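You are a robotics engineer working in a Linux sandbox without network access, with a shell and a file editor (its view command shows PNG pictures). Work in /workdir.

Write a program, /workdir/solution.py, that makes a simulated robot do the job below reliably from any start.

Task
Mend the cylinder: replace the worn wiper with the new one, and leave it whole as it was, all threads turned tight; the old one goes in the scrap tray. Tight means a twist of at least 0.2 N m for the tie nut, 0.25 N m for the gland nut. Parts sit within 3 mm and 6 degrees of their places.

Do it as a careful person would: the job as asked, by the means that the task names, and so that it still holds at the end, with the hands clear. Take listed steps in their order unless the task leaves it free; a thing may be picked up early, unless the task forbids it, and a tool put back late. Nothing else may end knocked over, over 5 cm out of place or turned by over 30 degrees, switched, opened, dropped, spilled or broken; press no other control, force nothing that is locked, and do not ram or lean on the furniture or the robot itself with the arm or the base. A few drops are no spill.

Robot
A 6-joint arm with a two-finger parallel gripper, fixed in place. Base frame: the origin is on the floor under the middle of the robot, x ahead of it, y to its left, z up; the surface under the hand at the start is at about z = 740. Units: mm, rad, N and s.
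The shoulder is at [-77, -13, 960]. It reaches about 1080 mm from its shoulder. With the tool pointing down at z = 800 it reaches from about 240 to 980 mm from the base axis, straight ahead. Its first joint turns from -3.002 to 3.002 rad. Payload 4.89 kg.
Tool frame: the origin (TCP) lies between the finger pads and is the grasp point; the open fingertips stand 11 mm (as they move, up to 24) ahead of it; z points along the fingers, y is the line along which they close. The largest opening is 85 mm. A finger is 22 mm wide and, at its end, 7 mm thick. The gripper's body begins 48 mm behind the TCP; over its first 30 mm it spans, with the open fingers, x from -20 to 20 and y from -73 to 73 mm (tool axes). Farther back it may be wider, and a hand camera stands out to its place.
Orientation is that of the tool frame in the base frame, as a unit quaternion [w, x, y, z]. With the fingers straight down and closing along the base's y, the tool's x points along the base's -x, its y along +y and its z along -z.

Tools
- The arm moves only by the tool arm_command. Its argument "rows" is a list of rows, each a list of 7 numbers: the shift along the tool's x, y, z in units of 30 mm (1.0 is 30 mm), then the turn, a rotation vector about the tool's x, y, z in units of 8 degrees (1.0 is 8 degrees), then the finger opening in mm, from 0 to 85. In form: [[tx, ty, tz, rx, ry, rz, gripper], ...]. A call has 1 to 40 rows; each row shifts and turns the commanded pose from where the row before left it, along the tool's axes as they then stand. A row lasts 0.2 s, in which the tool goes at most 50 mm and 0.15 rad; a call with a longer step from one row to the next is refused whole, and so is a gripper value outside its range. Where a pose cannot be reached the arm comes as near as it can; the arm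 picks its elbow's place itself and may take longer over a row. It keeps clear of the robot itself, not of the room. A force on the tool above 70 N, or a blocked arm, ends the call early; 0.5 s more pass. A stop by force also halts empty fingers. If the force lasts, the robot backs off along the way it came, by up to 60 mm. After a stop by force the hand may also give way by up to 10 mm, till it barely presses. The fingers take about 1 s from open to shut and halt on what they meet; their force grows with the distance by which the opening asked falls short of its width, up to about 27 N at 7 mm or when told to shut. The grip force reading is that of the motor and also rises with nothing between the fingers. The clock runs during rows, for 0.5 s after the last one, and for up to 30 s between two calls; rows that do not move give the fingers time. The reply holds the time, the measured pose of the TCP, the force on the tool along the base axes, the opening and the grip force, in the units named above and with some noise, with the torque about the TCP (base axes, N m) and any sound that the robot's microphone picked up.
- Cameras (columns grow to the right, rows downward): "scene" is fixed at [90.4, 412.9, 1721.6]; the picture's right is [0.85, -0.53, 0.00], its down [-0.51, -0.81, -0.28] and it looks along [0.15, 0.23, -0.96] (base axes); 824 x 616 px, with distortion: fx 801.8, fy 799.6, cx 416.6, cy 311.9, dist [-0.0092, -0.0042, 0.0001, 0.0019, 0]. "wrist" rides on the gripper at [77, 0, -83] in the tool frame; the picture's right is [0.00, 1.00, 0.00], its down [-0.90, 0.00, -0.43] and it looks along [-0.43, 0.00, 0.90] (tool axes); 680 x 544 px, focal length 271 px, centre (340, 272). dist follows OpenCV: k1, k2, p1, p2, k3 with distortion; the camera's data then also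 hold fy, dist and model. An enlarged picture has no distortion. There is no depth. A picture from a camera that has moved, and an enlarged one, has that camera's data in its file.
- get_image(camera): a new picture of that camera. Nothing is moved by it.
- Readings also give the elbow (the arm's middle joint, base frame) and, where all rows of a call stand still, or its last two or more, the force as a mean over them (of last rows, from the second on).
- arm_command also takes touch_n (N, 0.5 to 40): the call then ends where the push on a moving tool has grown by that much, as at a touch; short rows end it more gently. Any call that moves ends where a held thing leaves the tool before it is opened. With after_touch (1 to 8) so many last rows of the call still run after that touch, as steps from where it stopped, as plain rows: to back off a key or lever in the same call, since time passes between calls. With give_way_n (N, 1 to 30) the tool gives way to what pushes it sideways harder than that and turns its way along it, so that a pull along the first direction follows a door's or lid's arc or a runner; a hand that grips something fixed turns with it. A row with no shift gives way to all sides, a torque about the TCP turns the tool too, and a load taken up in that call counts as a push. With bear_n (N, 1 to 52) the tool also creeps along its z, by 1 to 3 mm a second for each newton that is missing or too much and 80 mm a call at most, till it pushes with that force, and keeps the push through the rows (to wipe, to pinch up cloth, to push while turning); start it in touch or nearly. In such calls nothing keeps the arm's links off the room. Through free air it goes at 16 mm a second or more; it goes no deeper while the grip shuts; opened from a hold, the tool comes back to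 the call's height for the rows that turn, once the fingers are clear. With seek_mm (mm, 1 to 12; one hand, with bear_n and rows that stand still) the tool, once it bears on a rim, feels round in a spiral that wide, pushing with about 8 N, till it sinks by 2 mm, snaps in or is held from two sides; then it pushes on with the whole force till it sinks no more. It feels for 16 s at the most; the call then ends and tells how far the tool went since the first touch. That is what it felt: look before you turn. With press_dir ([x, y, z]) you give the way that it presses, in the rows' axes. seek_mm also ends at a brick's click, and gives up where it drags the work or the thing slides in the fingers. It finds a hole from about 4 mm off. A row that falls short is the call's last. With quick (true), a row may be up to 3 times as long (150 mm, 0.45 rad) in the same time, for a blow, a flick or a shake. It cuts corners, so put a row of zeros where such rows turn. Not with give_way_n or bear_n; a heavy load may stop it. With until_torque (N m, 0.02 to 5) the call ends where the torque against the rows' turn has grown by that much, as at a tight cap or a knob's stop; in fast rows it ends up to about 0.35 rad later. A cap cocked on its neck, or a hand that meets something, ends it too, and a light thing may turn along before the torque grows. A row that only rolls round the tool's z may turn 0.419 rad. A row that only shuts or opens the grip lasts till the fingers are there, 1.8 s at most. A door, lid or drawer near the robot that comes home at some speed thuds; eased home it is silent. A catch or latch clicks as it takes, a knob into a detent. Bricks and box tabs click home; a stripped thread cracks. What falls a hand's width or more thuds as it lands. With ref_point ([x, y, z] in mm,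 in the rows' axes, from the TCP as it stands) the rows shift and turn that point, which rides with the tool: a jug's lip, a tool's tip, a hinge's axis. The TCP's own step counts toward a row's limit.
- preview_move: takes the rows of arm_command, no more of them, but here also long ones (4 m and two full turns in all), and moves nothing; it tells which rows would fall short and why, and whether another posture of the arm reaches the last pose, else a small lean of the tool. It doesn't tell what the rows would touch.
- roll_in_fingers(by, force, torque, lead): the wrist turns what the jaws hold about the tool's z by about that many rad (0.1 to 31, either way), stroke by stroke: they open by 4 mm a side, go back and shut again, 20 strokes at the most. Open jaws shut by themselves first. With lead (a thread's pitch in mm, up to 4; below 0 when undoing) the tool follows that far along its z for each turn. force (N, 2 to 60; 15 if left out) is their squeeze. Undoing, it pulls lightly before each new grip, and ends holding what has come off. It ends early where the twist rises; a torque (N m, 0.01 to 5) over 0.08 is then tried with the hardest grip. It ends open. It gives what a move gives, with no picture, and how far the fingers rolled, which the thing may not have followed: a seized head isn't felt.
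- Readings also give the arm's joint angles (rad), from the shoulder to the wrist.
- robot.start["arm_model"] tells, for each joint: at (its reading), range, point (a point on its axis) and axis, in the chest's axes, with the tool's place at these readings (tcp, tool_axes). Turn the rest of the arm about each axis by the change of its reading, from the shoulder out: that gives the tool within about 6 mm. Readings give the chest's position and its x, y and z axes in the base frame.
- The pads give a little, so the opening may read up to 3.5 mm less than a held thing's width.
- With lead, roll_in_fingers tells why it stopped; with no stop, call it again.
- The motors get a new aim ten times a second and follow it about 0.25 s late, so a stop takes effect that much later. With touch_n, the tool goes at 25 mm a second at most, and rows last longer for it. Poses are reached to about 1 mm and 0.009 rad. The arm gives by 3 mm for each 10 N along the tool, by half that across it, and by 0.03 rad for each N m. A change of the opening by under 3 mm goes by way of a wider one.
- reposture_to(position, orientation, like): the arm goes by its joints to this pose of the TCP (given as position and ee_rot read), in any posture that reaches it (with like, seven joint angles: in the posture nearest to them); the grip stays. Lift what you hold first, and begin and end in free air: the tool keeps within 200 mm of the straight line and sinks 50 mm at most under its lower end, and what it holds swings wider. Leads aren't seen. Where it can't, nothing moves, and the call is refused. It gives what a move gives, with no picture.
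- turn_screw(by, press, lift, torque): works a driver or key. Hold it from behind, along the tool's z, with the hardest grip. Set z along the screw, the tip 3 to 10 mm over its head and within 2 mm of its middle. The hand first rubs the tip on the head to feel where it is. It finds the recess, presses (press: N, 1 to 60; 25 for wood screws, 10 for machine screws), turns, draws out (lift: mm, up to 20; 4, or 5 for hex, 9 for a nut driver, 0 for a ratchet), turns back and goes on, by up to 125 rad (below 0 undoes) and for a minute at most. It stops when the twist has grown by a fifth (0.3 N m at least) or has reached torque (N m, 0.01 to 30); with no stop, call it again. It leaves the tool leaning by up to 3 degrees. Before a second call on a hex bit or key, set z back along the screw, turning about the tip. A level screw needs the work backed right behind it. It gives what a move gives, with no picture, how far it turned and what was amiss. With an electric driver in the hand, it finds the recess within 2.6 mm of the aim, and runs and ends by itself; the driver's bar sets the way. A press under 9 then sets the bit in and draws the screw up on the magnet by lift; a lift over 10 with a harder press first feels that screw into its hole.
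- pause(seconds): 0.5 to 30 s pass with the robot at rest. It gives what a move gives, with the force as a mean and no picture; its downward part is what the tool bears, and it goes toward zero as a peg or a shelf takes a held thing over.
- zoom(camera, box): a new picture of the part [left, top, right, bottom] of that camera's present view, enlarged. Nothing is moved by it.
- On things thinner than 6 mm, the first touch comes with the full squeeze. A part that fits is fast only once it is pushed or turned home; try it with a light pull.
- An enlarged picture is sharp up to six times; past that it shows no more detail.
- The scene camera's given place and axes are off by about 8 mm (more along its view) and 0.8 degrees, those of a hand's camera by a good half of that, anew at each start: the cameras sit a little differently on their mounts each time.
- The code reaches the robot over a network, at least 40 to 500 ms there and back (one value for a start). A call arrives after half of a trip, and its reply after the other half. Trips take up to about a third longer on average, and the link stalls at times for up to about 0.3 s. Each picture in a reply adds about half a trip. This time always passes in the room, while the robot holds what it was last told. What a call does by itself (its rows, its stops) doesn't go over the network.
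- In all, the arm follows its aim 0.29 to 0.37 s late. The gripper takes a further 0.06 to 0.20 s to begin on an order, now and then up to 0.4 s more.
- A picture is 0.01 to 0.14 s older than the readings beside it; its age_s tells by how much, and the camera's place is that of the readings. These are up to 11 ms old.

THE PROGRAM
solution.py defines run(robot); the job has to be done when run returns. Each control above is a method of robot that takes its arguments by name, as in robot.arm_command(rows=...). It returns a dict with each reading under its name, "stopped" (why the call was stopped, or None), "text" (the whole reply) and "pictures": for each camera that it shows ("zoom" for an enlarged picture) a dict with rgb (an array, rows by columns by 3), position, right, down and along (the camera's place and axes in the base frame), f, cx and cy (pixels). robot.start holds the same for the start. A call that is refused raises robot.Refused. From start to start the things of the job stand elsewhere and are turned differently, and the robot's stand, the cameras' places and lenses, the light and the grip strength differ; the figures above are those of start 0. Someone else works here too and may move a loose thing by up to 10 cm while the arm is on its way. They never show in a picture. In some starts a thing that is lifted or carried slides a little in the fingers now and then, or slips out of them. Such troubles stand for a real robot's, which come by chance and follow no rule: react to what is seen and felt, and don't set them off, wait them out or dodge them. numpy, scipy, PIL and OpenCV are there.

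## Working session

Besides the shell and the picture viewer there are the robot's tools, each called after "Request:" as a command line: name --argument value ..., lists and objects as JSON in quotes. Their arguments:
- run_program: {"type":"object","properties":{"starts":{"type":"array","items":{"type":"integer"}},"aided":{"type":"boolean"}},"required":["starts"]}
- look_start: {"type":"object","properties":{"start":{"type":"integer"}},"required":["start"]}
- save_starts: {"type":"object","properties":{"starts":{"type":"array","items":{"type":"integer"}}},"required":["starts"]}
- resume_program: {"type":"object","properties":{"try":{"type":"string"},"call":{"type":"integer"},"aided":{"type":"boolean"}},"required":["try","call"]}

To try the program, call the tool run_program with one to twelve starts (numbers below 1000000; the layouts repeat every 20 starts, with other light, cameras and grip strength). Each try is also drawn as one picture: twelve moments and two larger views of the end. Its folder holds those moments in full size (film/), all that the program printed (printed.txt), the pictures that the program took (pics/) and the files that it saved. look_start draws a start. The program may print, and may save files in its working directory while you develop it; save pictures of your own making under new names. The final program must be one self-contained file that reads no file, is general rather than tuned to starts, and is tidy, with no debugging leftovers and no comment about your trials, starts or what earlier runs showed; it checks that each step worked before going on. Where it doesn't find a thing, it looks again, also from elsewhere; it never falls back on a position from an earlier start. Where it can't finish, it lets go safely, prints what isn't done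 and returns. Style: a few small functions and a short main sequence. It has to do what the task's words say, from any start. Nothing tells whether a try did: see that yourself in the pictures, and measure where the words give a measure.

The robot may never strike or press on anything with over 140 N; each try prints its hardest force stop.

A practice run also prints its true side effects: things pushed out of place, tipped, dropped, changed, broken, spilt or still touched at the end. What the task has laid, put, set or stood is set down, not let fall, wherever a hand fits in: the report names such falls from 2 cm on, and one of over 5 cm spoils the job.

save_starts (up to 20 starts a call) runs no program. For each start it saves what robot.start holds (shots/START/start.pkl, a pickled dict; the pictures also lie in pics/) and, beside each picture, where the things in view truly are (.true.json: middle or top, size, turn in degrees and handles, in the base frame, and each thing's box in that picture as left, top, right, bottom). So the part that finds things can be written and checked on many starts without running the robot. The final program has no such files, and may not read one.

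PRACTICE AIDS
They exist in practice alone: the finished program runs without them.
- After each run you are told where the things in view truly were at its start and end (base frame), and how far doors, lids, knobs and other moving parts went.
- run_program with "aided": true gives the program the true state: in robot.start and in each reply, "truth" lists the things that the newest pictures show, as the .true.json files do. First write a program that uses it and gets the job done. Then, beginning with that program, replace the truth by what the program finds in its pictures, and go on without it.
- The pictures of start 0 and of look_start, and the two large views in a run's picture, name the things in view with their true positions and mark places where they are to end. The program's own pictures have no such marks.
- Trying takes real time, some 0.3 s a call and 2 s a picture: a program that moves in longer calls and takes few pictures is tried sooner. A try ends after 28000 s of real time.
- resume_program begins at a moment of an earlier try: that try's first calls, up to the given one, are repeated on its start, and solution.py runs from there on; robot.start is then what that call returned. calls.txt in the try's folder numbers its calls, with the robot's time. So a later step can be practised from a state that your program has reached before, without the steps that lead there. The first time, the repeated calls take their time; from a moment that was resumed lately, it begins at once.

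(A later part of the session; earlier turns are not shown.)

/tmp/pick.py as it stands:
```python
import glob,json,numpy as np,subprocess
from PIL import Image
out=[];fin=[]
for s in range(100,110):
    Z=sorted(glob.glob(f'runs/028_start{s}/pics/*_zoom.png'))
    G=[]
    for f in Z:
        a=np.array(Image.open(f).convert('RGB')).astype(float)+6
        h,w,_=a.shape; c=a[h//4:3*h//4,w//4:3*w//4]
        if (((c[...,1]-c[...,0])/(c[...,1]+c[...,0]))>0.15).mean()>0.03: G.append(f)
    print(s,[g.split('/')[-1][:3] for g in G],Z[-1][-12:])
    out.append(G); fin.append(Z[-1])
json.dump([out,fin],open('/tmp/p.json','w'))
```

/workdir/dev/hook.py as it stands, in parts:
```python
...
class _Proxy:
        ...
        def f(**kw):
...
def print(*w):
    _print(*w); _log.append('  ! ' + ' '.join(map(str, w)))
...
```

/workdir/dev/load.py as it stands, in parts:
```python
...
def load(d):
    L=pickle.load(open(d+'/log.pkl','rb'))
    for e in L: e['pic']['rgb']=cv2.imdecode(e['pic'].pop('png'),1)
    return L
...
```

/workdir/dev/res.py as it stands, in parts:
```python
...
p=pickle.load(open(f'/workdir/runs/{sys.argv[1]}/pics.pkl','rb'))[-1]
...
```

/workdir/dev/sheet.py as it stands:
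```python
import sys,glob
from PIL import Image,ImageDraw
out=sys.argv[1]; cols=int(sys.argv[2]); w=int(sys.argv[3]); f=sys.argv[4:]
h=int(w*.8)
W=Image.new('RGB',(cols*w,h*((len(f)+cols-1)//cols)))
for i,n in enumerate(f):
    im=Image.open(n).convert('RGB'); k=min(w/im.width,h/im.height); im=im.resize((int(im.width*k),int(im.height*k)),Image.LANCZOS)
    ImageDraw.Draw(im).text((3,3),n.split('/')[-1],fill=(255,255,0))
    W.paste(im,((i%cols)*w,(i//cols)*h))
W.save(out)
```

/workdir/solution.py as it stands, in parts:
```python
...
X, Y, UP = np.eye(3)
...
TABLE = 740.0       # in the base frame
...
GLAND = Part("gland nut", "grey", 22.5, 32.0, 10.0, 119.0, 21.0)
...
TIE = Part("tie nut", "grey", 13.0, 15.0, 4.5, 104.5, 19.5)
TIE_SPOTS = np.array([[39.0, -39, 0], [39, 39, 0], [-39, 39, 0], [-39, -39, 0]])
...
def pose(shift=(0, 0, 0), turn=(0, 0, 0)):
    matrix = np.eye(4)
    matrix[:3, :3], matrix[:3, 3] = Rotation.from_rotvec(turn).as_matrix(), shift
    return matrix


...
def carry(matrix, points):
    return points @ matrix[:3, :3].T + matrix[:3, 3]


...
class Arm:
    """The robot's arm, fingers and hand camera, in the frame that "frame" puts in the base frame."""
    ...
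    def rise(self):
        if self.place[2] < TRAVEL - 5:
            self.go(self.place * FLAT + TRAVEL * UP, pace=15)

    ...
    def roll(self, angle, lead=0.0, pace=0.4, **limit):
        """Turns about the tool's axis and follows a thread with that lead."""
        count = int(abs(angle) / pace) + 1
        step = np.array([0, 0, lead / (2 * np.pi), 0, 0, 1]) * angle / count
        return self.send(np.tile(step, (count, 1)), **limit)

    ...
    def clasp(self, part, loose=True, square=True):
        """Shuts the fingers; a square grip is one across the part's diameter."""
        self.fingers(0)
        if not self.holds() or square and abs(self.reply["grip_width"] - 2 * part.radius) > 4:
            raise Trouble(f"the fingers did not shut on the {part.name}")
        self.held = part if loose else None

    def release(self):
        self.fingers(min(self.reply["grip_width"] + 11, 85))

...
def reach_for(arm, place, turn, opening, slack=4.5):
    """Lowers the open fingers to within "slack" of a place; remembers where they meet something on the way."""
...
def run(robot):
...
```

Request:
run_program --starts '[110,111,112,113,114,115,116,117,118,119]'

```text
start 110: the program ran to its end; ended at 740 s after 385 calls; force stops 0; side effects: none; picture: runs/029_start110/film.png
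truly, at the start (base frame, mm): cylinder barrel middle [707.0, 241.0, 793.0], turned -45.0 degrees; cylinder head middle [719.0, 229.0, 834.0], turned -45.0 degrees; wiper middle [829.0, 109.0, 745.0], turned 167.0 degrees; tie nut middle [652.0, 241.0, 844.0], turned -45.0 degrees; tie nut middle [707.0, 296.0, 844.0], turned -45.0 degrees; tie nut middle [707.0, 185.0, 844.0], turned -45.0 degrees; tie nut middle [762.0, 241.0, 844.0], turned -45.0 degrees; port cap middle [653.0, 294.0, 776.0], turned -45.0 degrees; port cap middle [761.0, 187.0, 847.0], turned -45.0 degrees; gland nut middle [707.0, 241.0, 859.0], turned -45.0 degrees; clamp pad middle [707.0, 241.0, 896.0], turned -45.0 degrees; scrap top [652.0, 118.0, 744.0], turned -77.0 degrees
truly, at the end (base frame, mm): piston rod middle [707.0, 240.0, 835.0], turned -45.0 degrees; cylinder head middle [719.0, 229.0, 834.0], turned -45.0 degrees; tie nut middle [652.0, 241.0, 844.0], turned -58.0 degrees; tie nut middle [707.0, 296.0, 844.0], turned -58.0 degrees; tie nut middle [707.0, 185.0, 844.0], turned -68.0 degrees; tie nut middle [762.0, 241.0, 844.0], turned -69.0 degrees; port cap middle [653.0, 294.0, 776.0], turned -45.0 degrees; port cap middle [761.0, 187.0, 847.0], turned -45.0 degrees; gland nut middle [707.0, 241.0, 859.0], turned 17.0 degrees; clamp pad middle [707.0, 240.0, 896.0], turned -3.0 degrees; worn wiper middle [653.0, 119.0, 749.0], turned -67.0 degrees; scrap top [652.0, 118.0, 744.0], turned -77.0 degrees; scrap tray middle [652.0, 118.0, 754.0], turned -77.0 degrees; leaflet middle [806.0, 448.0, 873.0], turned -34.0 degrees
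The cylinder is mended.

start 111: the program ran to its end; ended at 736 s after 391 calls; force stops 0; side effects: none; picture: runs/029_start111/film.png
truly, at the start (base frame, mm): cylinder barrel middle [672.0, 417.0, 793.0], turned -45.0 degrees; piston rod middle [672.0, 417.0, 835.0], turned -45.0 degrees; cylinder head middle [684.0, 405.0, 834.0], turned -45.0 degrees; wiper middle [583.0, 521.0, 745.0], turned -157.0 degrees; tie nut middle [617.0, 417.0, 844.0], turned -45.0 degrees; tie nut middle [672.0, 472.0, 844.0], turned -45.0 degrees; tie nut middle [672.0, 362.0, 844.0], turned -45.0 degrees; tie nut middle [727.0, 417.0, 844.0], turned -45.0 degrees; port cap middle [618.0, 471.0, 776.0], turned -45.0 degrees; port cap middle [725.0, 363.0, 847.0], turned -45.0 degrees; gland nut middle [672.0, 417.0, 859.0], turned -45.0 degrees; clamp pad middle [672.0, 417.0, 896.0], turned -45.0 degrees; scrap top [672.0, 246.0, 744.0], turned -171.0 degrees
truly, at the end (base frame, mm): cylinder head middle [684.0, 405.0, 834.0], turned -45.0 degrees; tie nut middle [617.0, 417.0, 844.0], turned -62.0 degrees; tie nut middle [672.0, 472.0, 844.0], turned -55.0 degrees; tie nut middle [672.0, 362.0, 844.0], turned -71.0 degrees; tie nut middle [727.0, 417.0, 844.0], turned -69.0 degrees; port cap middle [618.0, 471.0, 776.0], turned -45.0 degrees; port cap middle [725.0, 363.0, 847.0], turned -45.0 degrees; gland nut middle [672.0, 417.0, 859.0], turned -3.0 degrees; clamp pad middle [672.0, 417.0, 896.0], turned -90.0 degrees; worn wiper middle [672.0, 247.0, 749.0], turned -1.0 degrees; scrap top [672.0, 246.0, 744.0], turned -171.0 degrees; scrap tray middle [672.0, 246.0, 754.0], turned -171.0 degrees; leaflet middle [851.0, 560.0,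 873.0], turned -53.0 degrees
The cylinder is mended.

start 112: the program ran to its end; ended at 1173 s after 576 calls; force stops 0; side effects: none; picture: runs/029_start112/film.png
truly, at the start (base frame, mm): cylinder barrel middle [230.0, 670.0, 793.0], turned 0.0 degrees; cylinder head middle [247.0, 670.0, 834.0], turned 0.0 degrees; wiper middle [309.0, 525.0, 745.0], turned 159.0 degrees; tie nut middle [191.0, 631.0, 844.0], turned 0.0 degrees; tie nut middle [191.0, 709.0, 844.0], turned 0.0 degrees; tie nut middle [269.0, 631.0, 844.0], turned 0.0 degrees; tie nut middle [269.0, 709.0, 844.0], turned 0.0 degrees; port cap middle [154.0, 670.0, 776.0], turned 0.0 degrees; port cap middle [306.0, 670.0, 847.0], turned 0.0 degrees; gland nut middle [230.0, 670.0, 859.0], turned 0.0 degrees; clamp pad middle [230.0, 670.0, 896.0], turned 0.0 degrees; scrap top [391.0, 715.0, 744.0], turned -83.0 degrees
truly, at the end (base frame, mm): piston rod middle [230.0, 670.0, 835.0], turned 0.0 degrees; cylinder head middle [247.0, 670.0, 834.0], turned 0.0 degrees; tie nut middle [191.0, 631.0, 844.0], turned -20.0 degrees; tie nut middle [191.0, 709.0, 844.0], turned -13.0 degrees; tie nut middle [269.0, 631.0, 844.0], turned -23.0 degrees; tie nut middle [269.0, 709.0, 844.0], turned -23.0 degrees; port cap middle [154.0, 670.0, 776.0], turned 0.0 degrees; port cap middle [306.0, 670.0, 847.0], turned 0.0 degrees; gland nut middle [230.0, 670.0, 859.0], turned 29.0 degrees; clamp pad middle [230.0, 670.0, 896.0], turned 0.0 degrees; worn wiper middle [391.0, 714.0, 749.0], turned 76.0 degrees; scrap top [391.0, 715.0, 744.0], turned -83.0 degrees; scrap tray middle [391.0, 715.0, 754.0], turned -83.0 degrees; leaflet middle [299.0, 920.0, 873.0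], turned -2.0 degrees
Mishap: the gland nut left the fingers.
Mishap: the gland nut left the fingers.
Mishap: the gland nut left the fingers.
The cylinder is mended.

start 113: the program ran to its end; ended at 710 s after 413 calls; force stops 0; side effects: none; picture: runs/029_start113/film.png
truly, at the start (base frame, mm): cylinder barrel middle [601.0, 417.0, 793.0], turned -45.0 degrees; cylinder head middle [613.0, 405.0, 834.0], turned -45.0 degrees; wiper middle [502.0, 525.0, 745.0], turned 91.0 degrees; tie nut middle [546.0, 417.0, 844.0], turned -45.0 degrees; tie nut middle [601.0, 472.0, 844.0], turned -45.0 degrees; tie nut middle [601.0, 362.0, 844.0], turned -45.0 degrees; tie nut middle [656.0, 417.0, 844.0], turned -45.0 degrees; port cap middle [547.0, 471.0, 776.0], turned -45.0 degrees; port cap middle [655.0, 363.0, 847.0], turned -45.0 degrees; gland nut middle [601.0, 417.0, 859.0], turned -45.0 degrees; clamp pad middle [601.0, 417.0, 896.0], turned -45.0 degrees; scrap top [764.0, 297.0, 744.0], turned -45.0 degrees
truly, at the end (base frame, mm): piston rod middle [601.0, 417.0, 835.0], turned -45.0 degrees; cylinder head middle [613.0, 405.0, 834.0], turned -45.0 degrees; tie nut middle [546.0, 417.0, 844.0], turned -63.0 degrees; tie nut middle [601.0, 472.0, 844.0], turned -58.0 degrees; tie nut middle [601.0, 362.0, 844.0], turned -68.0 degrees; tie nut middle [656.0, 417.0, 844.0], turned -69.0 degrees; port cap middle [547.0, 471.0, 776.0], turned -45.0 degrees; port cap middle [655.0, 363.0, 847.0], turned -45.0 degrees; gland nut middle [601.0, 417.0, 859.0], turned -5.0 degrees; clamp pad middle [601.0, 417.0, 896.0], turned -44.0 degrees; worn wiper middle [762.0, 294.0, 749.0], turned -44.0 degrees; scrap top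 [764.0, 297.0, 744.0], turned -45.0 degrees; leaflet middle [794.0, 528.0, 873.0], turned -50.0 degrees; scrap tray middle [764.0, 297.0, 754.0], turned -45.0 degrees
The cylinder is mended.

start 114: the program ran to its end; ended at 658 s after 414 calls; force stops 0; side effects: none; picture: runs/029_start114/film.png
truly, at the start (base frame, mm): cylinder barrel middle [742.0, 417.0, 793.0], turned -45.0 degrees; piston rod middle [742.0, 417.0, 835.0], turned -45.0 degrees; cylinder head middle [754.0, 405.0, 834.0], turned -45.0 degrees; wiper middle [651.0, 278.0, 745.0], turned 174.0 degrees; tie nut middle [687.0, 417.0, 844.0], turned -45.0 degrees; tie nut middle [742.0, 472.0, 844.0], turned -45.0 degrees; tie nut middle [742.0, 362.0, 844.0], turned -45.0 degrees; tie nut middle [798.0, 417.0, 844.0], turned -45.0 degrees; port cap middle [689.0, 471.0, 776.0], turned -45.0 degrees; port cap middle [796.0, 363.0, 847.0], turned -45.0 degrees; gland nut middle [742.0, 417.0, 859.0], turned -45.0 degrees; clamp pad middle [742.0, 417.0, 896.0], turned -45.0 degrees; scrap top [887.0, 309.0, 744.0], turned -65.0 degrees
truly, at the end (base frame, mm): piston rod middle [743.0, 418.0, 835.0], turned -45.0 degrees; cylinder head middle [754.0, 405.0, 834.0], turned -45.0 degrees; tie nut middle [687.0, 417.0, 844.0], turned -65.0 degrees; tie nut middle [742.0, 472.0, 844.0], turned -61.0 degrees; tie nut middle [742.0, 362.0, 844.0], turned -69.0 degrees; tie nut middle [798.0, 417.0, 844.0], turned -69.0 degrees; port cap middle [689.0, 471.0, 776.0], turned -45.0 degrees; port cap middle [796.0, 363.0, 847.0], turned -45.0 degrees; gland nut middle [742.0, 417.0, 859.0], turned -1.0 degrees; clamp pad middle [743.0, 418.0, 896.0], turned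 -37.0 degrees; worn wiper middle [887.0, 308.0, 749.0], turned -55.0 degrees; scrap top [887.0, 309.0, 744.0], turned -64.0 degrees; scrap tray middle [887.0, 309.0, 754.0], turned -64.0 degrees; leaflet middle [798.0, 672.0, 873.0], turned -55.0 degrees
Mishap: the clamp pad left the fingers.
The cylinder is mended.

start 115: the program ran to its end; ended at 661 s after 388 calls; force stops 0; side effects: none; picture: runs/029_start115/film.png
truly, at the start (base frame, mm): cylinder barrel middle [778.0, 382.0, 793.0], turned -45.0 degrees; cylinder head middle [790.0, 370.0, 834.0], turned -45.0 degrees; wiper middle [629.0, 433.0, 745.0], turned 17.0 degrees; tie nut middle [723.0, 382.0, 844.0], turned -45.0 degrees; tie nut middle [778.0, 437.0, 844.0], turned -45.0 degrees; tie nut middle [778.0, 327.0, 844.0], turned -45.0 degrees; tie nut middle [833.0, 382.0, 844.0], turned -45.0 degrees; port cap middle [724.0, 436.0, 776.0], turned -45.0 degrees; port cap middle [831.0, 328.0, 847.0], turned -45.0 degrees; gland nut middle [778.0, 382.0, 859.0], turned -45.0 degrees; clamp pad middle [778.0, 382.0, 896.0], turned -45.0 degrees; scrap top [940.0, 262.0, 744.0], turned -45.0 degrees
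truly, at the end (base frame, mm): piston rod middle [778.0, 382.0, 835.0], turned -45.0 degrees; cylinder head middle [790.0, 370.0, 834.0], turned -45.0 degrees; tie nut middle [723.0, 382.0, 844.0], turned -65.0 degrees; tie nut middle [778.0, 437.0, 844.0], turned -59.0 degrees; tie nut middle [778.0, 327.0, 844.0], turned -65.0 degrees; tie nut middle [833.0, 382.0, 844.0], turned -70.0 degrees; port cap middle [724.0, 436.0, 776.0], turned -45.0 degrees; port cap middle [831.0, 328.0, 847.0], turned -45.0 degrees; gland nut middle [778.0, 382.0, 859.0], turned 5.0 degrees; clamp pad middle [778.0, 382.0, 896.0], turned -45.0 degrees; worn wiper middle [939.0, 261.0, 749.0], turned -46.0 degrees; scrap top [940.0, 262.0, 744.0], turned -45.0 degrees; leaflet middle [888.0, 585.0, 873.0], turned -55.0 degrees; scrap tray middle [940.0, 262.0, 754.0], turned -45.0 degrees
The cylinder is mended.

start 116: the program ran to its end; ended at 764 s after 419 calls; force stops 0; side effects: none; picture: runs/029_start116/film.png
truly, at the start (base frame, mm): cylinder barrel middle [720.0, -230.0, 793.0], turned -90.0 degrees; piston rod middle [720.0, -230.0, 835.0], turned -90.0 degrees; cylinder head middle [720.0, -247.0, 834.0], turned -90.0 degrees; wiper middle [798.0, -332.0, 745.0], turned -58.0 degrees; tie nut middle [681.0, -191.0, 844.0], turned -90.0 degrees; tie nut middle [759.0, -191.0, 844.0], turned -90.0 degrees; tie nut middle [681.0, -269.0, 844.0], turned -90.0 degrees; tie nut middle [759.0, -269.0, 844.0], turned -90.0 degrees; port cap middle [720.0, -154.0, 776.0], turned -90.0 degrees; port cap middle [720.0, -306.0, 847.0], turned -90.0 degrees; gland nut middle [720.0, -230.0, 859.0], turned -90.0 degrees; clamp pad middle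 [720.0, -230.0, 896.0], turned -90.0 degrees; scrap top [650.0, -489.0, 744.0], turned 95.0 degrees; scrap tray middle [650.0, -489.0, 754.0], turned 95.0 degrees
truly, at the end (base frame, mm): piston rod middle [720.0, -231.0, 835.0], turned -90.0 degrees; cylinder head middle [720.0, -247.0, 834.0], turned -90.0 degrees; tie nut middle [681.0, -191.0, 844.0], turned -110.0 degrees; tie nut middle [759.0, -191.0, 844.0], turned -100.0 degrees; tie nut middle [681.0, -269.0, 844.0], turned -114.0 degrees; tie nut middle [759.0, -269.0, 844.0], turned -111.0 degrees; port cap middle [720.0, -154.0, 776.0], turned -90.0 degrees; port cap middle [720.0, -306.0, 847.0], turned -90.0 degrees; gland nut middle [720.0, -230.0, 859.0], turned -33.0 degrees; clamp pad middle [720.0, -231.0, 896.0], turned -91.0 degrees; worn wiper middle [648.0, -490.0, 749.0], turned -91.0 degrees; scrap top [650.0, -489.0, 744.0], turned 95.0 degrees; leaflet middle [942.0, -150.0, 873.0], turned -89.0 degrees; scrap tray middle [650.0, -489.0, 754.0], turned 95.0 degrees
The cylinder is mended.

start 117: the program ran to its end; ended at 773 s after 409 calls; force stops 0; side effects: none; picture: runs/029_start117/film.png
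truly, at the start (base frame, mm): cylinder barrel middle [230.0, 620.0, 793.0], turned 0.0 degrees; piston rod middle [230.0, 620.0, 835.0], turned 0.0 degrees; cylinder head middle [247.0, 620.0, 834.0], turned 0.0 degrees; wiper middle [370.0, 491.0, 745.0], turned -125.0 degrees; tie nut middle [191.0, 581.0, 844.0], turned 0.0 degrees; tie nut middle [191.0, 659.0, 844.0], turned 0.0 degrees; tie nut middle [269.0, 581.0, 844.0], turned 0.0 degrees; tie nut middle [269.0, 659.0, 844.0], turned 0.0 degrees; port cap middle [154.0, 620.0, 776.0], turned 0.0 degrees; port cap middle [306.0, 620.0, 847.0], turned 0.0 degrees; gland nut middle [230.0, 620.0, 859.0], turned 0.0 degrees; clamp pad middle [230.0, 620.0, 896.0], turned 0.0 degrees; scrap top [482.0, 581.0, 744.0], turned -133.0 degrees
truly, at the end (base frame, mm): cylinder head middle [247.0, 620.0, 834.0], turned 0.0 degrees; tie nut middle [191.0, 581.0, 844.0], turned -17.0 degrees; tie nut middle [191.0, 659.0, 844.0], turned -13.0 degrees; tie nut middle [269.0, 581.0, 844.0], turned -20.0 degrees; tie nut middle [269.0, 659.0, 844.0], turned -24.0 degrees; port cap middle [154.0, 620.0, 776.0], turned 0.0 degrees; port cap middle [306.0, 620.0, 847.0], turned 0.0 degrees; gland nut middle [230.0, 620.0, 859.0], turned 59.0 degrees; clamp pad middle [230.0, 620.0, 896.0], turned 1.0 degrees; worn wiper middle [483.0, 580.0, 749.0], turned 39.0 degrees; scrap top [482.0, 581.0, 744.0], turned -133.0 degrees; leaflet middle [282.0, 813.0, 873.0], turned 8.0 degrees; scrap tray middle [482.0, 581.0, 754.0], turned -133.0 degrees
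Mishap: the fingers did not shut on the gland nut.
The cylinder is mended.

start 118: the program ran to its end; ended at 684 s after 377 calls; force stops 0; side effects: none; picture: runs/029_start118/film.png
truly, at the start (base frame, mm): cylinder barrel middle [707.0, 311.0, 793.0], turned -45.0 degrees; piston rod middle [707.0, 311.0, 835.0], turned -45.0 degrees; cylinder head middle [719.0, 299.0, 834.0], turned -45.0 degrees; wiper middle [880.0, 250.0, 745.0], turned 55.0 degrees; tie nut middle [652.0, 311.0, 844.0], turned -45.0 degrees; tie nut middle [707.0, 366.0, 844.0], turned -45.0 degrees; tie nut middle [707.0, 256.0, 844.0], turned -45.0 degrees; tie nut middle [762.0, 311.0, 844.0], turned -45.0 degrees; port cap middle [653.0, 365.0, 776.0], turned -45.0 degrees; port cap middle [761.0, 257.0, 847.0], turned -45.0 degrees; gland nut middle [707.0, 311.0, 859.0], turned -45.0 degrees; clamp pad middle [707.0, 311.0, 896.0], turned -45.0 degrees; scrap top [677.0, 105.0, 744.0], turned 115.0 degrees
truly, at the end (base frame, mm): cylinder head middle [719.0, 299.0, 834.0], turned -45.0 degrees; tie nut middle [652.0, 311.0, 844.0], turned -62.0 degrees; tie nut middle [707.0, 366.0, 844.0], turned -58.0 degrees; tie nut middle [707.0, 256.0, 844.0], turned -69.0 degrees; tie nut middle [762.0, 311.0, 844.0], turned -66.0 degrees; port cap middle [653.0, 365.0, 776.0], turned -45.0 degrees; port cap middle [761.0, 257.0, 847.0], turned -45.0 degrees; gland nut middle [707.0, 311.0, 859.0], turned 11.0 degrees; clamp pad middle [707.0, 311.0, 896.0], turned -49.0 degrees; worn wiper middle [677.0, 105.0, 749.0], turned -55.0 degrees; scrap top [677.0, 105.0, 744.0], turned 116.0 degrees; scrap tray middle [677.0, 105.0, 754.0], turned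 116.0 degrees; leaflet middle [926.0, 453.0, 873.0], turned -47.0 degrees
The cylinder is mended.

start 119: the program ran to its end; ended at 680 s after 419 calls; force stops 0; side effects: none; picture: runs/029_start119/film.png
truly, at the start (base frame, mm): cylinder barrel middle [707.0, 311.0, 793.0], turned -45.0 degrees; piston rod middle [707.0, 311.0, 835.0], turned -45.0 degrees; cylinder head middle [719.0, 299.0, 834.0], turned -45.0 degrees; wiper middle [588.0, 277.0, 745.0], turned 94.0 degrees; tie nut middle [652.0, 311.0, 844.0], turned -45.0 degrees; tie nut middle [707.0, 366.0, 844.0], turned -45.0 degrees; tie nut middle [707.0, 256.0, 844.0], turned -45.0 degrees; tie nut middle [762.0, 311.0, 844.0], turned -45.0 degrees; port cap middle [653.0, 365.0, 776.0], turned -45.0 degrees; port cap middle [761.0, 258.0, 847.0], turned -45.0 degrees; gland nut middle [707.0, 311.0, 859.0], turned -45.0 degrees; clamp pad middle [707.0, 311.0, 896.0], turned -45.0 degrees; scrap top [658.0, 134.0, 744.0], turned 54.0 degrees; scrap tray middle [658.0, 134.0, 754.0], turned 54.0 degrees
truly, at the end (base frame, mm): cylinder head middle [719.0, 299.0, 834.0], turned -45.0 degrees; tie nut middle [652.0, 311.0, 844.0], turned -62.0 degrees; tie nut middle [707.0, 366.0, 844.0], turned -58.0 degrees; tie nut middle [707.0, 256.0, 844.0], turned -69.0 degrees; tie nut middle [762.0, 311.0, 844.0], turned -66.0 degrees; port cap middle [653.0, 365.0, 776.0], turned -45.0 degrees; port cap middle [761.0, 258.0, 847.0], turned -45.0 degrees; gland nut middle [707.0, 311.0, 859.0], turned 12.0 degrees; clamp pad middle [707.0, 311.0, 896.0], turned -46.0 degrees; worn wiper middle [657.0, 132.0, 749.0], turned -118.0 degrees; scrap top [658.0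, 134.0, 744.0], turned 54.0 degrees; scrap tray middle [658.0, 134.0, 754.0], turned 54.0 degrees; leaflet middle [787.0, 548.0, 873.0], turned -48.0 degrees
Mishap: the fingers did not shut on the gland nut.
The cylinder is mended.
```

```bash
cd /workdir && cp solution.py dev/final.py && sed -i 's/range(100,110)/range(110,120)/; s/028_/029_/' /tmp/pick.py && python3 /tmp/pick.py && python3 - <<'E'
import json,subprocess,glob
out,fin=json.load(open('/tmp/p.json'))
subprocess.run(['python3','dev/sheet.py','v/029_both.png','5','320']+[g[3] for g in out]+fin)
for s in (112,117,119):
    print(s,[f.split('/')[-1][:5] for f in sorted(glob.glob(f'runs/029_start{s}/pics/*.png'))])
E
cat dev/res.py; ls dev; grep -l "loose" dev/*.py
```

```text
110 ['283', '297', '300', '309', '312'] 433_zoom.png
111 ['283', '295', '298', '307', '310'] 440_zoom.png
112 ['477', '491', '494', '501', '504'] 633_zoom.png
113 ['302', '319', '322', '330', '333'] 462_zoom.png
114 ['306', '322', '325', '335', '338'] 460_zoom.png
115 ['280', '292', '295', '306', '309'] 435_zoom.png
116 ['296', '315', '318', '330', '333'] 469_zoom.png
117 ['280', '293', '296', '307', '310', '333'] 459_zoom.png
118 ['282', '294', '297', '306', '309'] 425_zoom.png
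119 ['279', '294', '297', '310', '313', '335'] 467_zoom.png
112 ['000_s', '000_w', '005_w', '009_z', '013_z', '017_z', '020_z', '024_z', '027_z', '032_z', '050_w', '061_z', '145_z', '149_w', '152_z', '171_z', '174_w', '193_z', '196_w', '200_z', '213_z', '217_w', '241_w', '245_z', '257_z', '260_w', '281_w', '284_z', '299_z', '304_z', '308_w', '311_z', '327_z', '330_w', '338_w', '342_w', '345_z', '366_w', '374_w', '471_z', '474_w', '477_z', '491_z', '494_z', '501_z', '504_z', '507_w', '511_z', '523_z', '526_z', '597_z', '600_z', '603_w', '606_z', '621_z', '624_z', '633_z']
117 ['000_s', '000_w', '005_w', '009_z', '012_z', '017_z', '020_z', '024_z', '027_z', '032_z', '052_w', '063_z', '137_w', '146_w', '150_w', '153_z', '174_w', '183_w', '273_z', '277_w', '280_z', '293_z', '296_z', '307_z', '310_z', '313_w', '316_z', '333_z', '336_w', '340_z', '357_z', '360_z', '419_z', '422_z', '426_w', '429_z', '445_z', '449_z', '459_z']
119 ['000_s', '000_w', '005_w', '009_z', '012_z', '016_z', '019_z', '023_z', '026_z', '030_z', '047_w', '058_z', '132_w', '142_w', '145_w', '148_z', '164_w', '173_w', '273_z', '276_w', '279_z', '294_z', '297_z', '310_z', '313_z', '317_w', '320_z', '335_z', '338_w', '341_z', '356_z', '359_z', '431_z', '434_z', '437_w', '441_z', '452_z', '455_z', '467_z']
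# res.py RUN OPENING BODY.py : solution.py for resuming, with the frame and mount of that run
import sys,pickle,numpy as np
p=pickle.load(open(f'/workdir/runs/{sys.argv[1]}/pics.pkl','rb'))[-1]
pre=f'''
def resumed(robot):
    robot.start["pictures"] = robot.get_image(camera="wrist")["pictures"] if False else robot._r.get_image(camera="wrist")["pictures"]
    robot.start.setdefault("arm_model", dict(point=[[60, 0, 0]])); robot.start.setdefault("chest position", [0, 0, 960])
    arm = Arm(robot); arm.frame = np.array({p['frame'].tolist()}); arm.mount = np.array({p['mount'].tolist()}); arm.opening = {sys.argv[2]}
    return arm
'''
R=lambda f:open('/workdir/dev/'+f).read()
open('/workdir/solution.py','w').write(R('core.py')+pre+R(sys.argv[3])+R('hook.py'))
base.py
clean.py
core.py
core1.py
data.py
e1.py
e10.py
e2.py
e3.py
e4.py
e5.py
e6.py
e7.py
e8.py
e9.py
final.py
hook.py
inject.py
load.py
res.py
see.py
sheet.py
t1.py
t10.py
t11.py
t12.py
t13.py
t14.py
t15.py
t16.py
t17.py
t18.py
t19.py
t2.py
t20.py
t21.py
t22.py
t23.py
t24.py
t3.py
t4.py
t5.py
t6.py
t7.py
t8.py
t9.py
tl.sh
x1.py
x2.py
x3.py
x4.py
dev/core.py
dev/e9.py
dev/final.py
dev/t15.py
```

View /workdir/v/029_both.png

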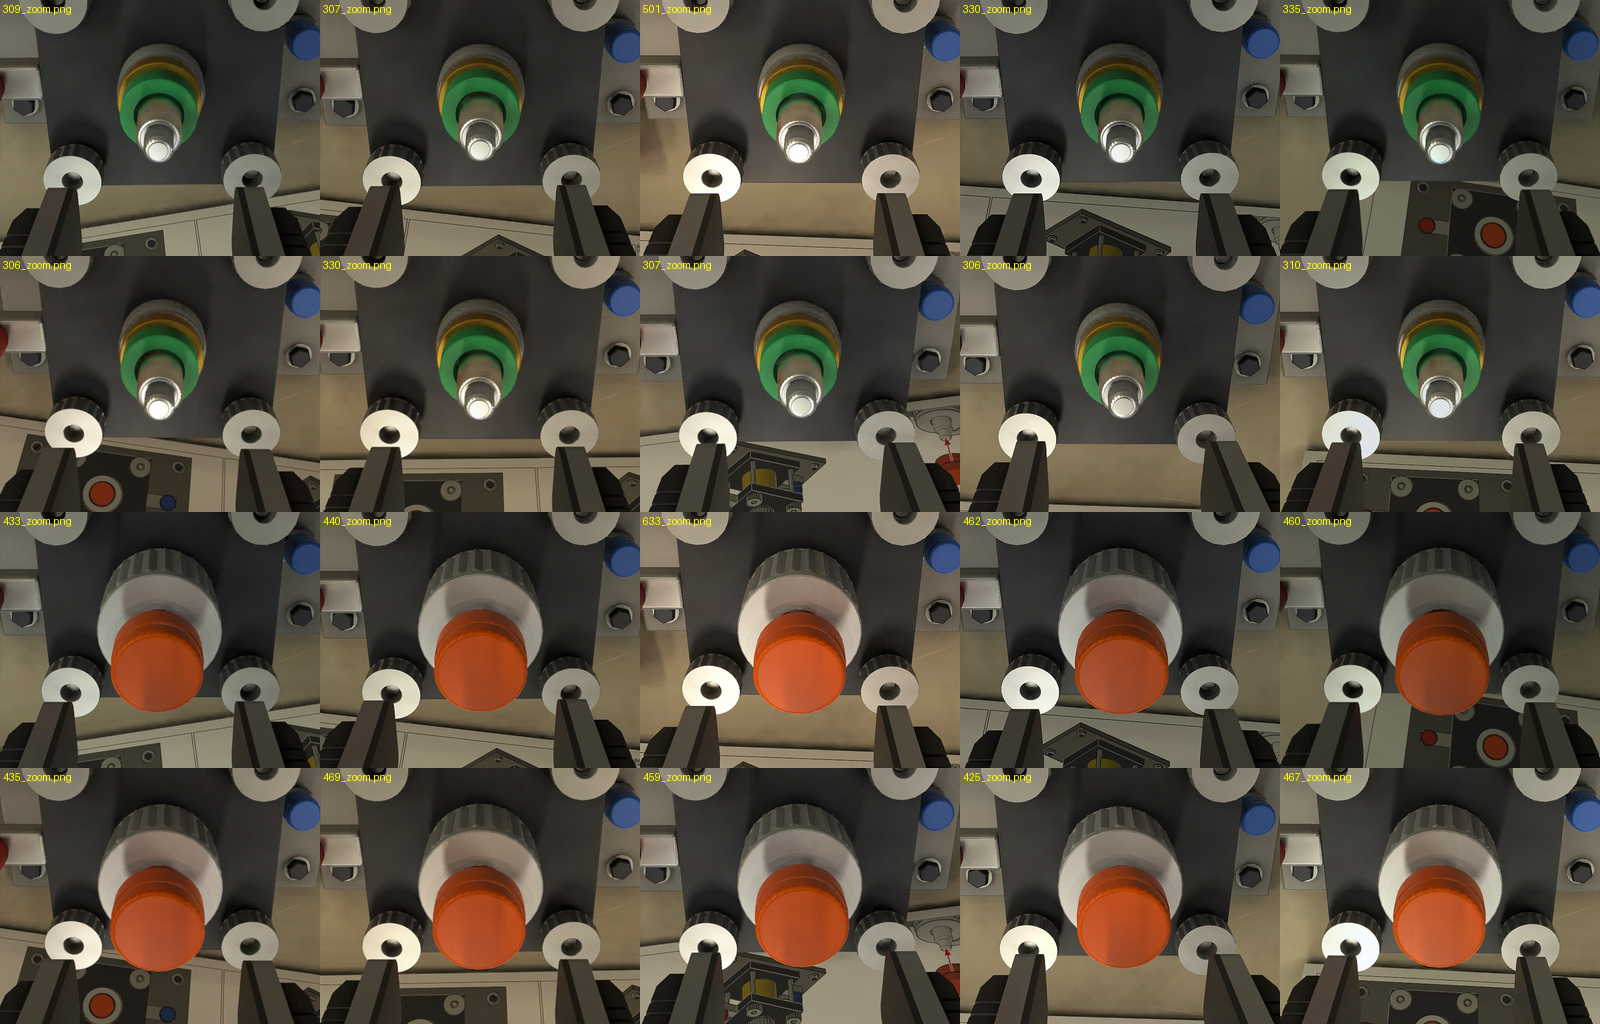

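```bash
cd /workdir && python3 dev/sheet.py v/missed.png 4 400 runs/028_start103/pics/403_wrist.png runs/028_start107/pics/339_wrist.png runs/029_start117/pics/313_wrist.png runs/029_start119/pics/317_wrist.png runs/028_start103/pics/422_wrist.png runs/028_start107/pics/366_wrist.png runs/029_start117/pics/336_wrist.png runs/029_start119/pics/338_wrist.png
cat dev/final.py > solution.py; cat >> solution.py <<'E'


def run(robot):
    robot.start["pictures"] = robot.get_image(camera="wrist")["pictures"]
    robot.start.setdefault("arm_model", dict(point=[[60, 0, 0]])); robot.start.setdefault("chest position", [0, 0, 960])
    arm = Arm(robot)
    x, y, yaw = (720, -230, -90) if robot.start["position"][1] < 0 else (707.1, 240.6, -45)
    arm.frame = pose((x, y, TABLE), np.radians(yaw) * UP)
    for part, spot in [(GLAND, 0 * X)] + [(TIE, s) for s in TIE_SPOTS]:
        turn = 0.3 if part is GLAND else np.pi / 4 * np.sign(spot[0] * spot[1]) + 0.2
        reach_for(arm, spot + (part.seat + part.grip) * UP, turn, 2 * part.radius + 14)
        arm.clasp(part, loose=False)
        seen = []
        for _ in range(12):
            arm.roll(-0.02); seen.append(-arm.reply["moment"][2])
        print(part.name, carry(arm.frame, spot)[:2].round(), seen)
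        arm.release(); arm.rise()
E
tail -1 runs/029_start116/calls.txt; tail -1 runs/029_start110/calls.txt
```

```text
419 764.3 s arm_command
385 739.5 s arm_command
```

View /workdir/v/missed.png

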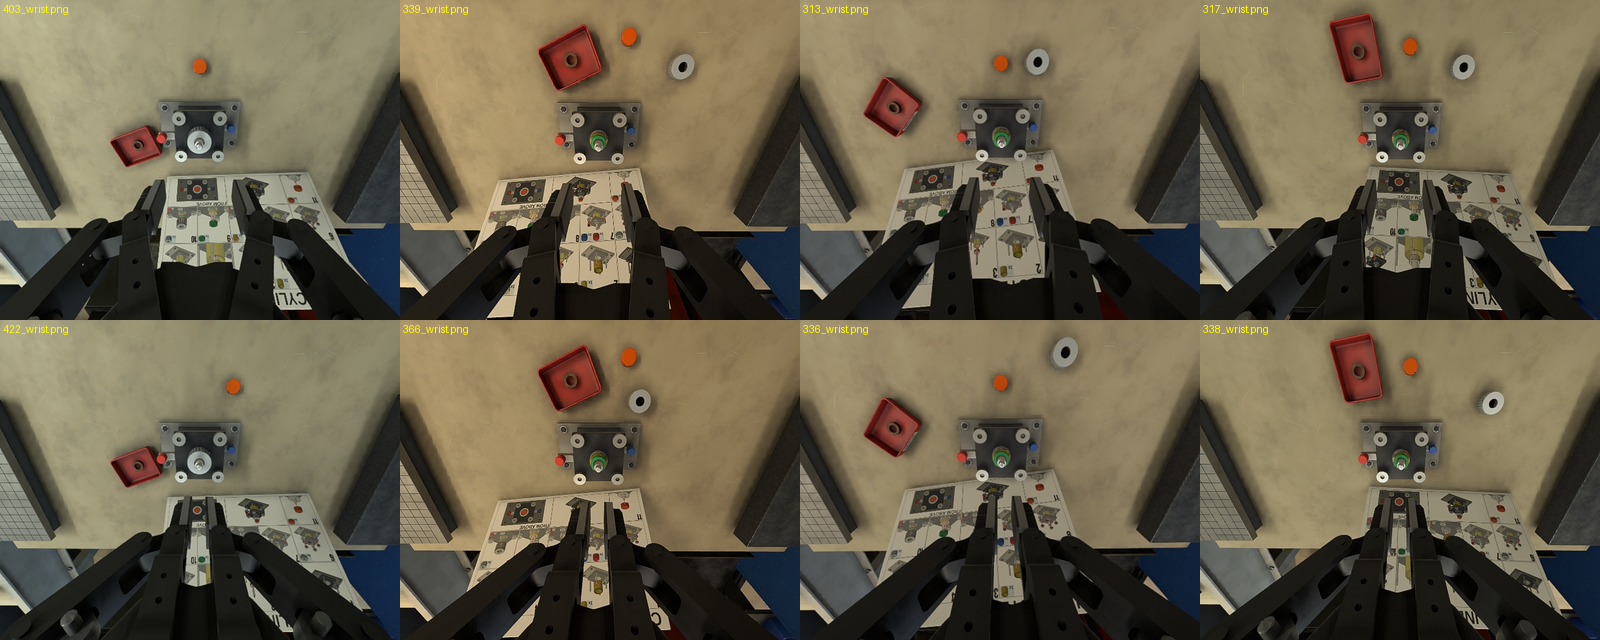

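Request:
resume_program --try "029_start116" --call 419

```text
start 116: the program ran to its end; ended at 951 s after 125 calls; force stops 0; side effects: none; picture: runs/030_start116/film.png
truly, at the start (base frame, mm): cylinder barrel middle [720.0, -230.0, 793.0], turned -90.0 degrees; piston rod middle [720.0, -230.0, 835.0], turned -90.0 degrees; cylinder head middle [720.0, -247.0, 834.0], turned -90.0 degrees; wiper middle [798.0, -332.0, 745.0], turned -58.0 degrees; tie nut middle [681.0, -191.0, 844.0], turned -90.0 degrees; tie nut middle [759.0, -191.0, 844.0], turned -90.0 degrees; tie nut middle [681.0, -269.0, 844.0], turned -90.0 degrees; tie nut middle [759.0, -269.0, 844.0], turned -90.0 degrees; port cap middle [720.0, -154.0, 776.0], turned -90.0 degrees; port cap middle [720.0, -306.0, 847.0], turned -90.0 degrees; gland nut middle [720.0, -230.0, 859.0], turned -90.0 degrees; clamp pad middle [720.0, -230.0, 896.0], turned -90.0 degrees; scrap top [650.0, -489.0, 744.0], turned 95.0 degrees; scrap tray middle [650.0, -489.0, 754.0], turned 95.0 degrees
truly, at the end (base frame, mm): piston rod middle [720.0, -231.0, 835.0], turned -90.0 degrees; cylinder head middle [720.0, -247.0, 834.0], turned -90.0 degrees; tie nut middle [681.0, -191.0, 844.0], turned -110.0 degrees; tie nut middle [759.0, -191.0, 844.0], turned -88.0 degrees; tie nut middle [681.0, -269.0, 844.0], turned -112.0 degrees; port cap middle [720.0, -154.0, 776.0], turned -90.0 degrees; port cap middle [720.0, -306.0, 847.0], turned -90.0 degrees; gland nut middle [720.0, -230.0, 859.0], turned -20.0 degrees; clamp pad middle [720.0, -231.0, 896.0], turned -90.0 degrees; worn wiper middle [647.0, -490.0, 749.0], turned -91.0 degrees; scrap top [650.0, -489.0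, 744.0], turned 95.0 degrees; leaflet middle [942.0, -150.0, 873.0], turned -89.0 degrees; scrap tray middle [650.0, -489.0, 754.0], turned 95.0 degrees
gland nut [ 720. -230.] [0.15, 0.44, 0.4, 0.29, 0.31, 0.28, 0.28, 0.2, 0.25, 0.24, 0.2, 0.19]
tie nut [ 681. -269.] [0.01, -0.0, -0.0, -0.08, -0.08, -0.11, -0.08, 0.04, 0.17, 0.22, 0.31, 0.29]
tie nut [ 759. -269.] [0.07, 0.04, -0.0, -0.0, -0.05, 0.02, -0.08, -0.1, -0.01, 0.05, 0.16, 0.28]
tie nut [ 759. -191.] [0.17, 0.13, 0.13, 0.15, 0.1, 0.12, 0.11, 0.06, 0.08, 0.06, 0.05, 0.06]
tie nut [ 681. -191.] [0.05, 0.05, 0.03, -0.01, -0.02, -0.03, -0.05, -0.08, -0.08, -0.04, 0.07, 0.15]
```

Request:
resume_program --try "029_start110" --call 385

```text
start 110: the program ran to its end; ended at 925 s after 121 calls; force stops 0; side effects: none; picture: runs/031_start110/film.png
truly, at the start (base frame, mm): cylinder barrel middle [707.0, 241.0, 793.0], turned -45.0 degrees; cylinder head middle [719.0, 229.0, 834.0], turned -45.0 degrees; wiper middle [829.0, 109.0, 745.0], turned 167.0 degrees; tie nut middle [652.0, 241.0, 844.0], turned -45.0 degrees; tie nut middle [707.0, 296.0, 844.0], turned -45.0 degrees; tie nut middle [707.0, 185.0, 844.0], turned -45.0 degrees; tie nut middle [762.0, 241.0, 844.0], turned -45.0 degrees; port cap middle [653.0, 294.0, 776.0], turned -45.0 degrees; port cap middle [761.0, 187.0, 847.0], turned -45.0 degrees; gland nut middle [707.0, 241.0, 859.0], turned -45.0 degrees; clamp pad middle [707.0, 241.0, 896.0], turned -45.0 degrees; scrap top [652.0, 118.0, 744.0], turned -77.0 degrees
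truly, at the end (base frame, mm): piston rod middle [707.0, 240.0, 835.0], turned -45.0 degrees; cylinder head middle [719.0, 229.0, 834.0], turned -45.0 degrees; tie nut middle [652.0, 241.0, 844.0], turned -57.0 degrees; tie nut middle [707.0, 296.0, 844.0], turned -57.0 degrees; tie nut middle [707.0, 185.0, 844.0], turned -66.0 degrees; tie nut middle [762.0, 241.0, 844.0], turned -67.0 degrees; port cap middle [653.0, 294.0, 776.0], turned -45.0 degrees; gland nut middle [707.0, 241.0, 859.0], turned 30.0 degrees; clamp pad middle [707.0, 240.0, 896.0], turned -2.0 degrees; worn wiper middle [652.0, 118.0, 749.0], turned -68.0 degrees; scrap top [652.0, 118.0, 744.0], turned -77.0 degrees; scrap tray middle [652.0, 118.0, 754.0], turned -77.0 degrees; leaflet middle [806.0, 448.0, 873.0], turned -34.0 degrees
gland nut [707. 241.] [0.42, 0.27, 0.19, 0.35, 0.23, 0.19, 0.2, 0.13, 0.09, 0.11, 0.17, 0.09]
tie nut [707. 185.] [0.06, 0.05, -0.0, 0.03, -0.05, -0.04, -0.05, 0.14, 0.23, 0.26, 0.35, 0.2]
tie nut [762. 241.] [0.08, 0.04, 0.06, -0.05, -0.05, -0.03, 0.09, 0.17, 0.21, 0.34, 0.37, 0.25]
tie nut [707. 296.] [0.15, 0.13, 0.18, 0.09, 0.13, 0.07, 0.02, 0.06, 0.07, 0.09, 0.05, -0.0]
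tie nut [652. 241.] [0.11, 0.15, 0.11, 0.12, 0.14, 0.11, 0.13, 0.09, 0.11, 0.09, 0.06, 0.06]
```

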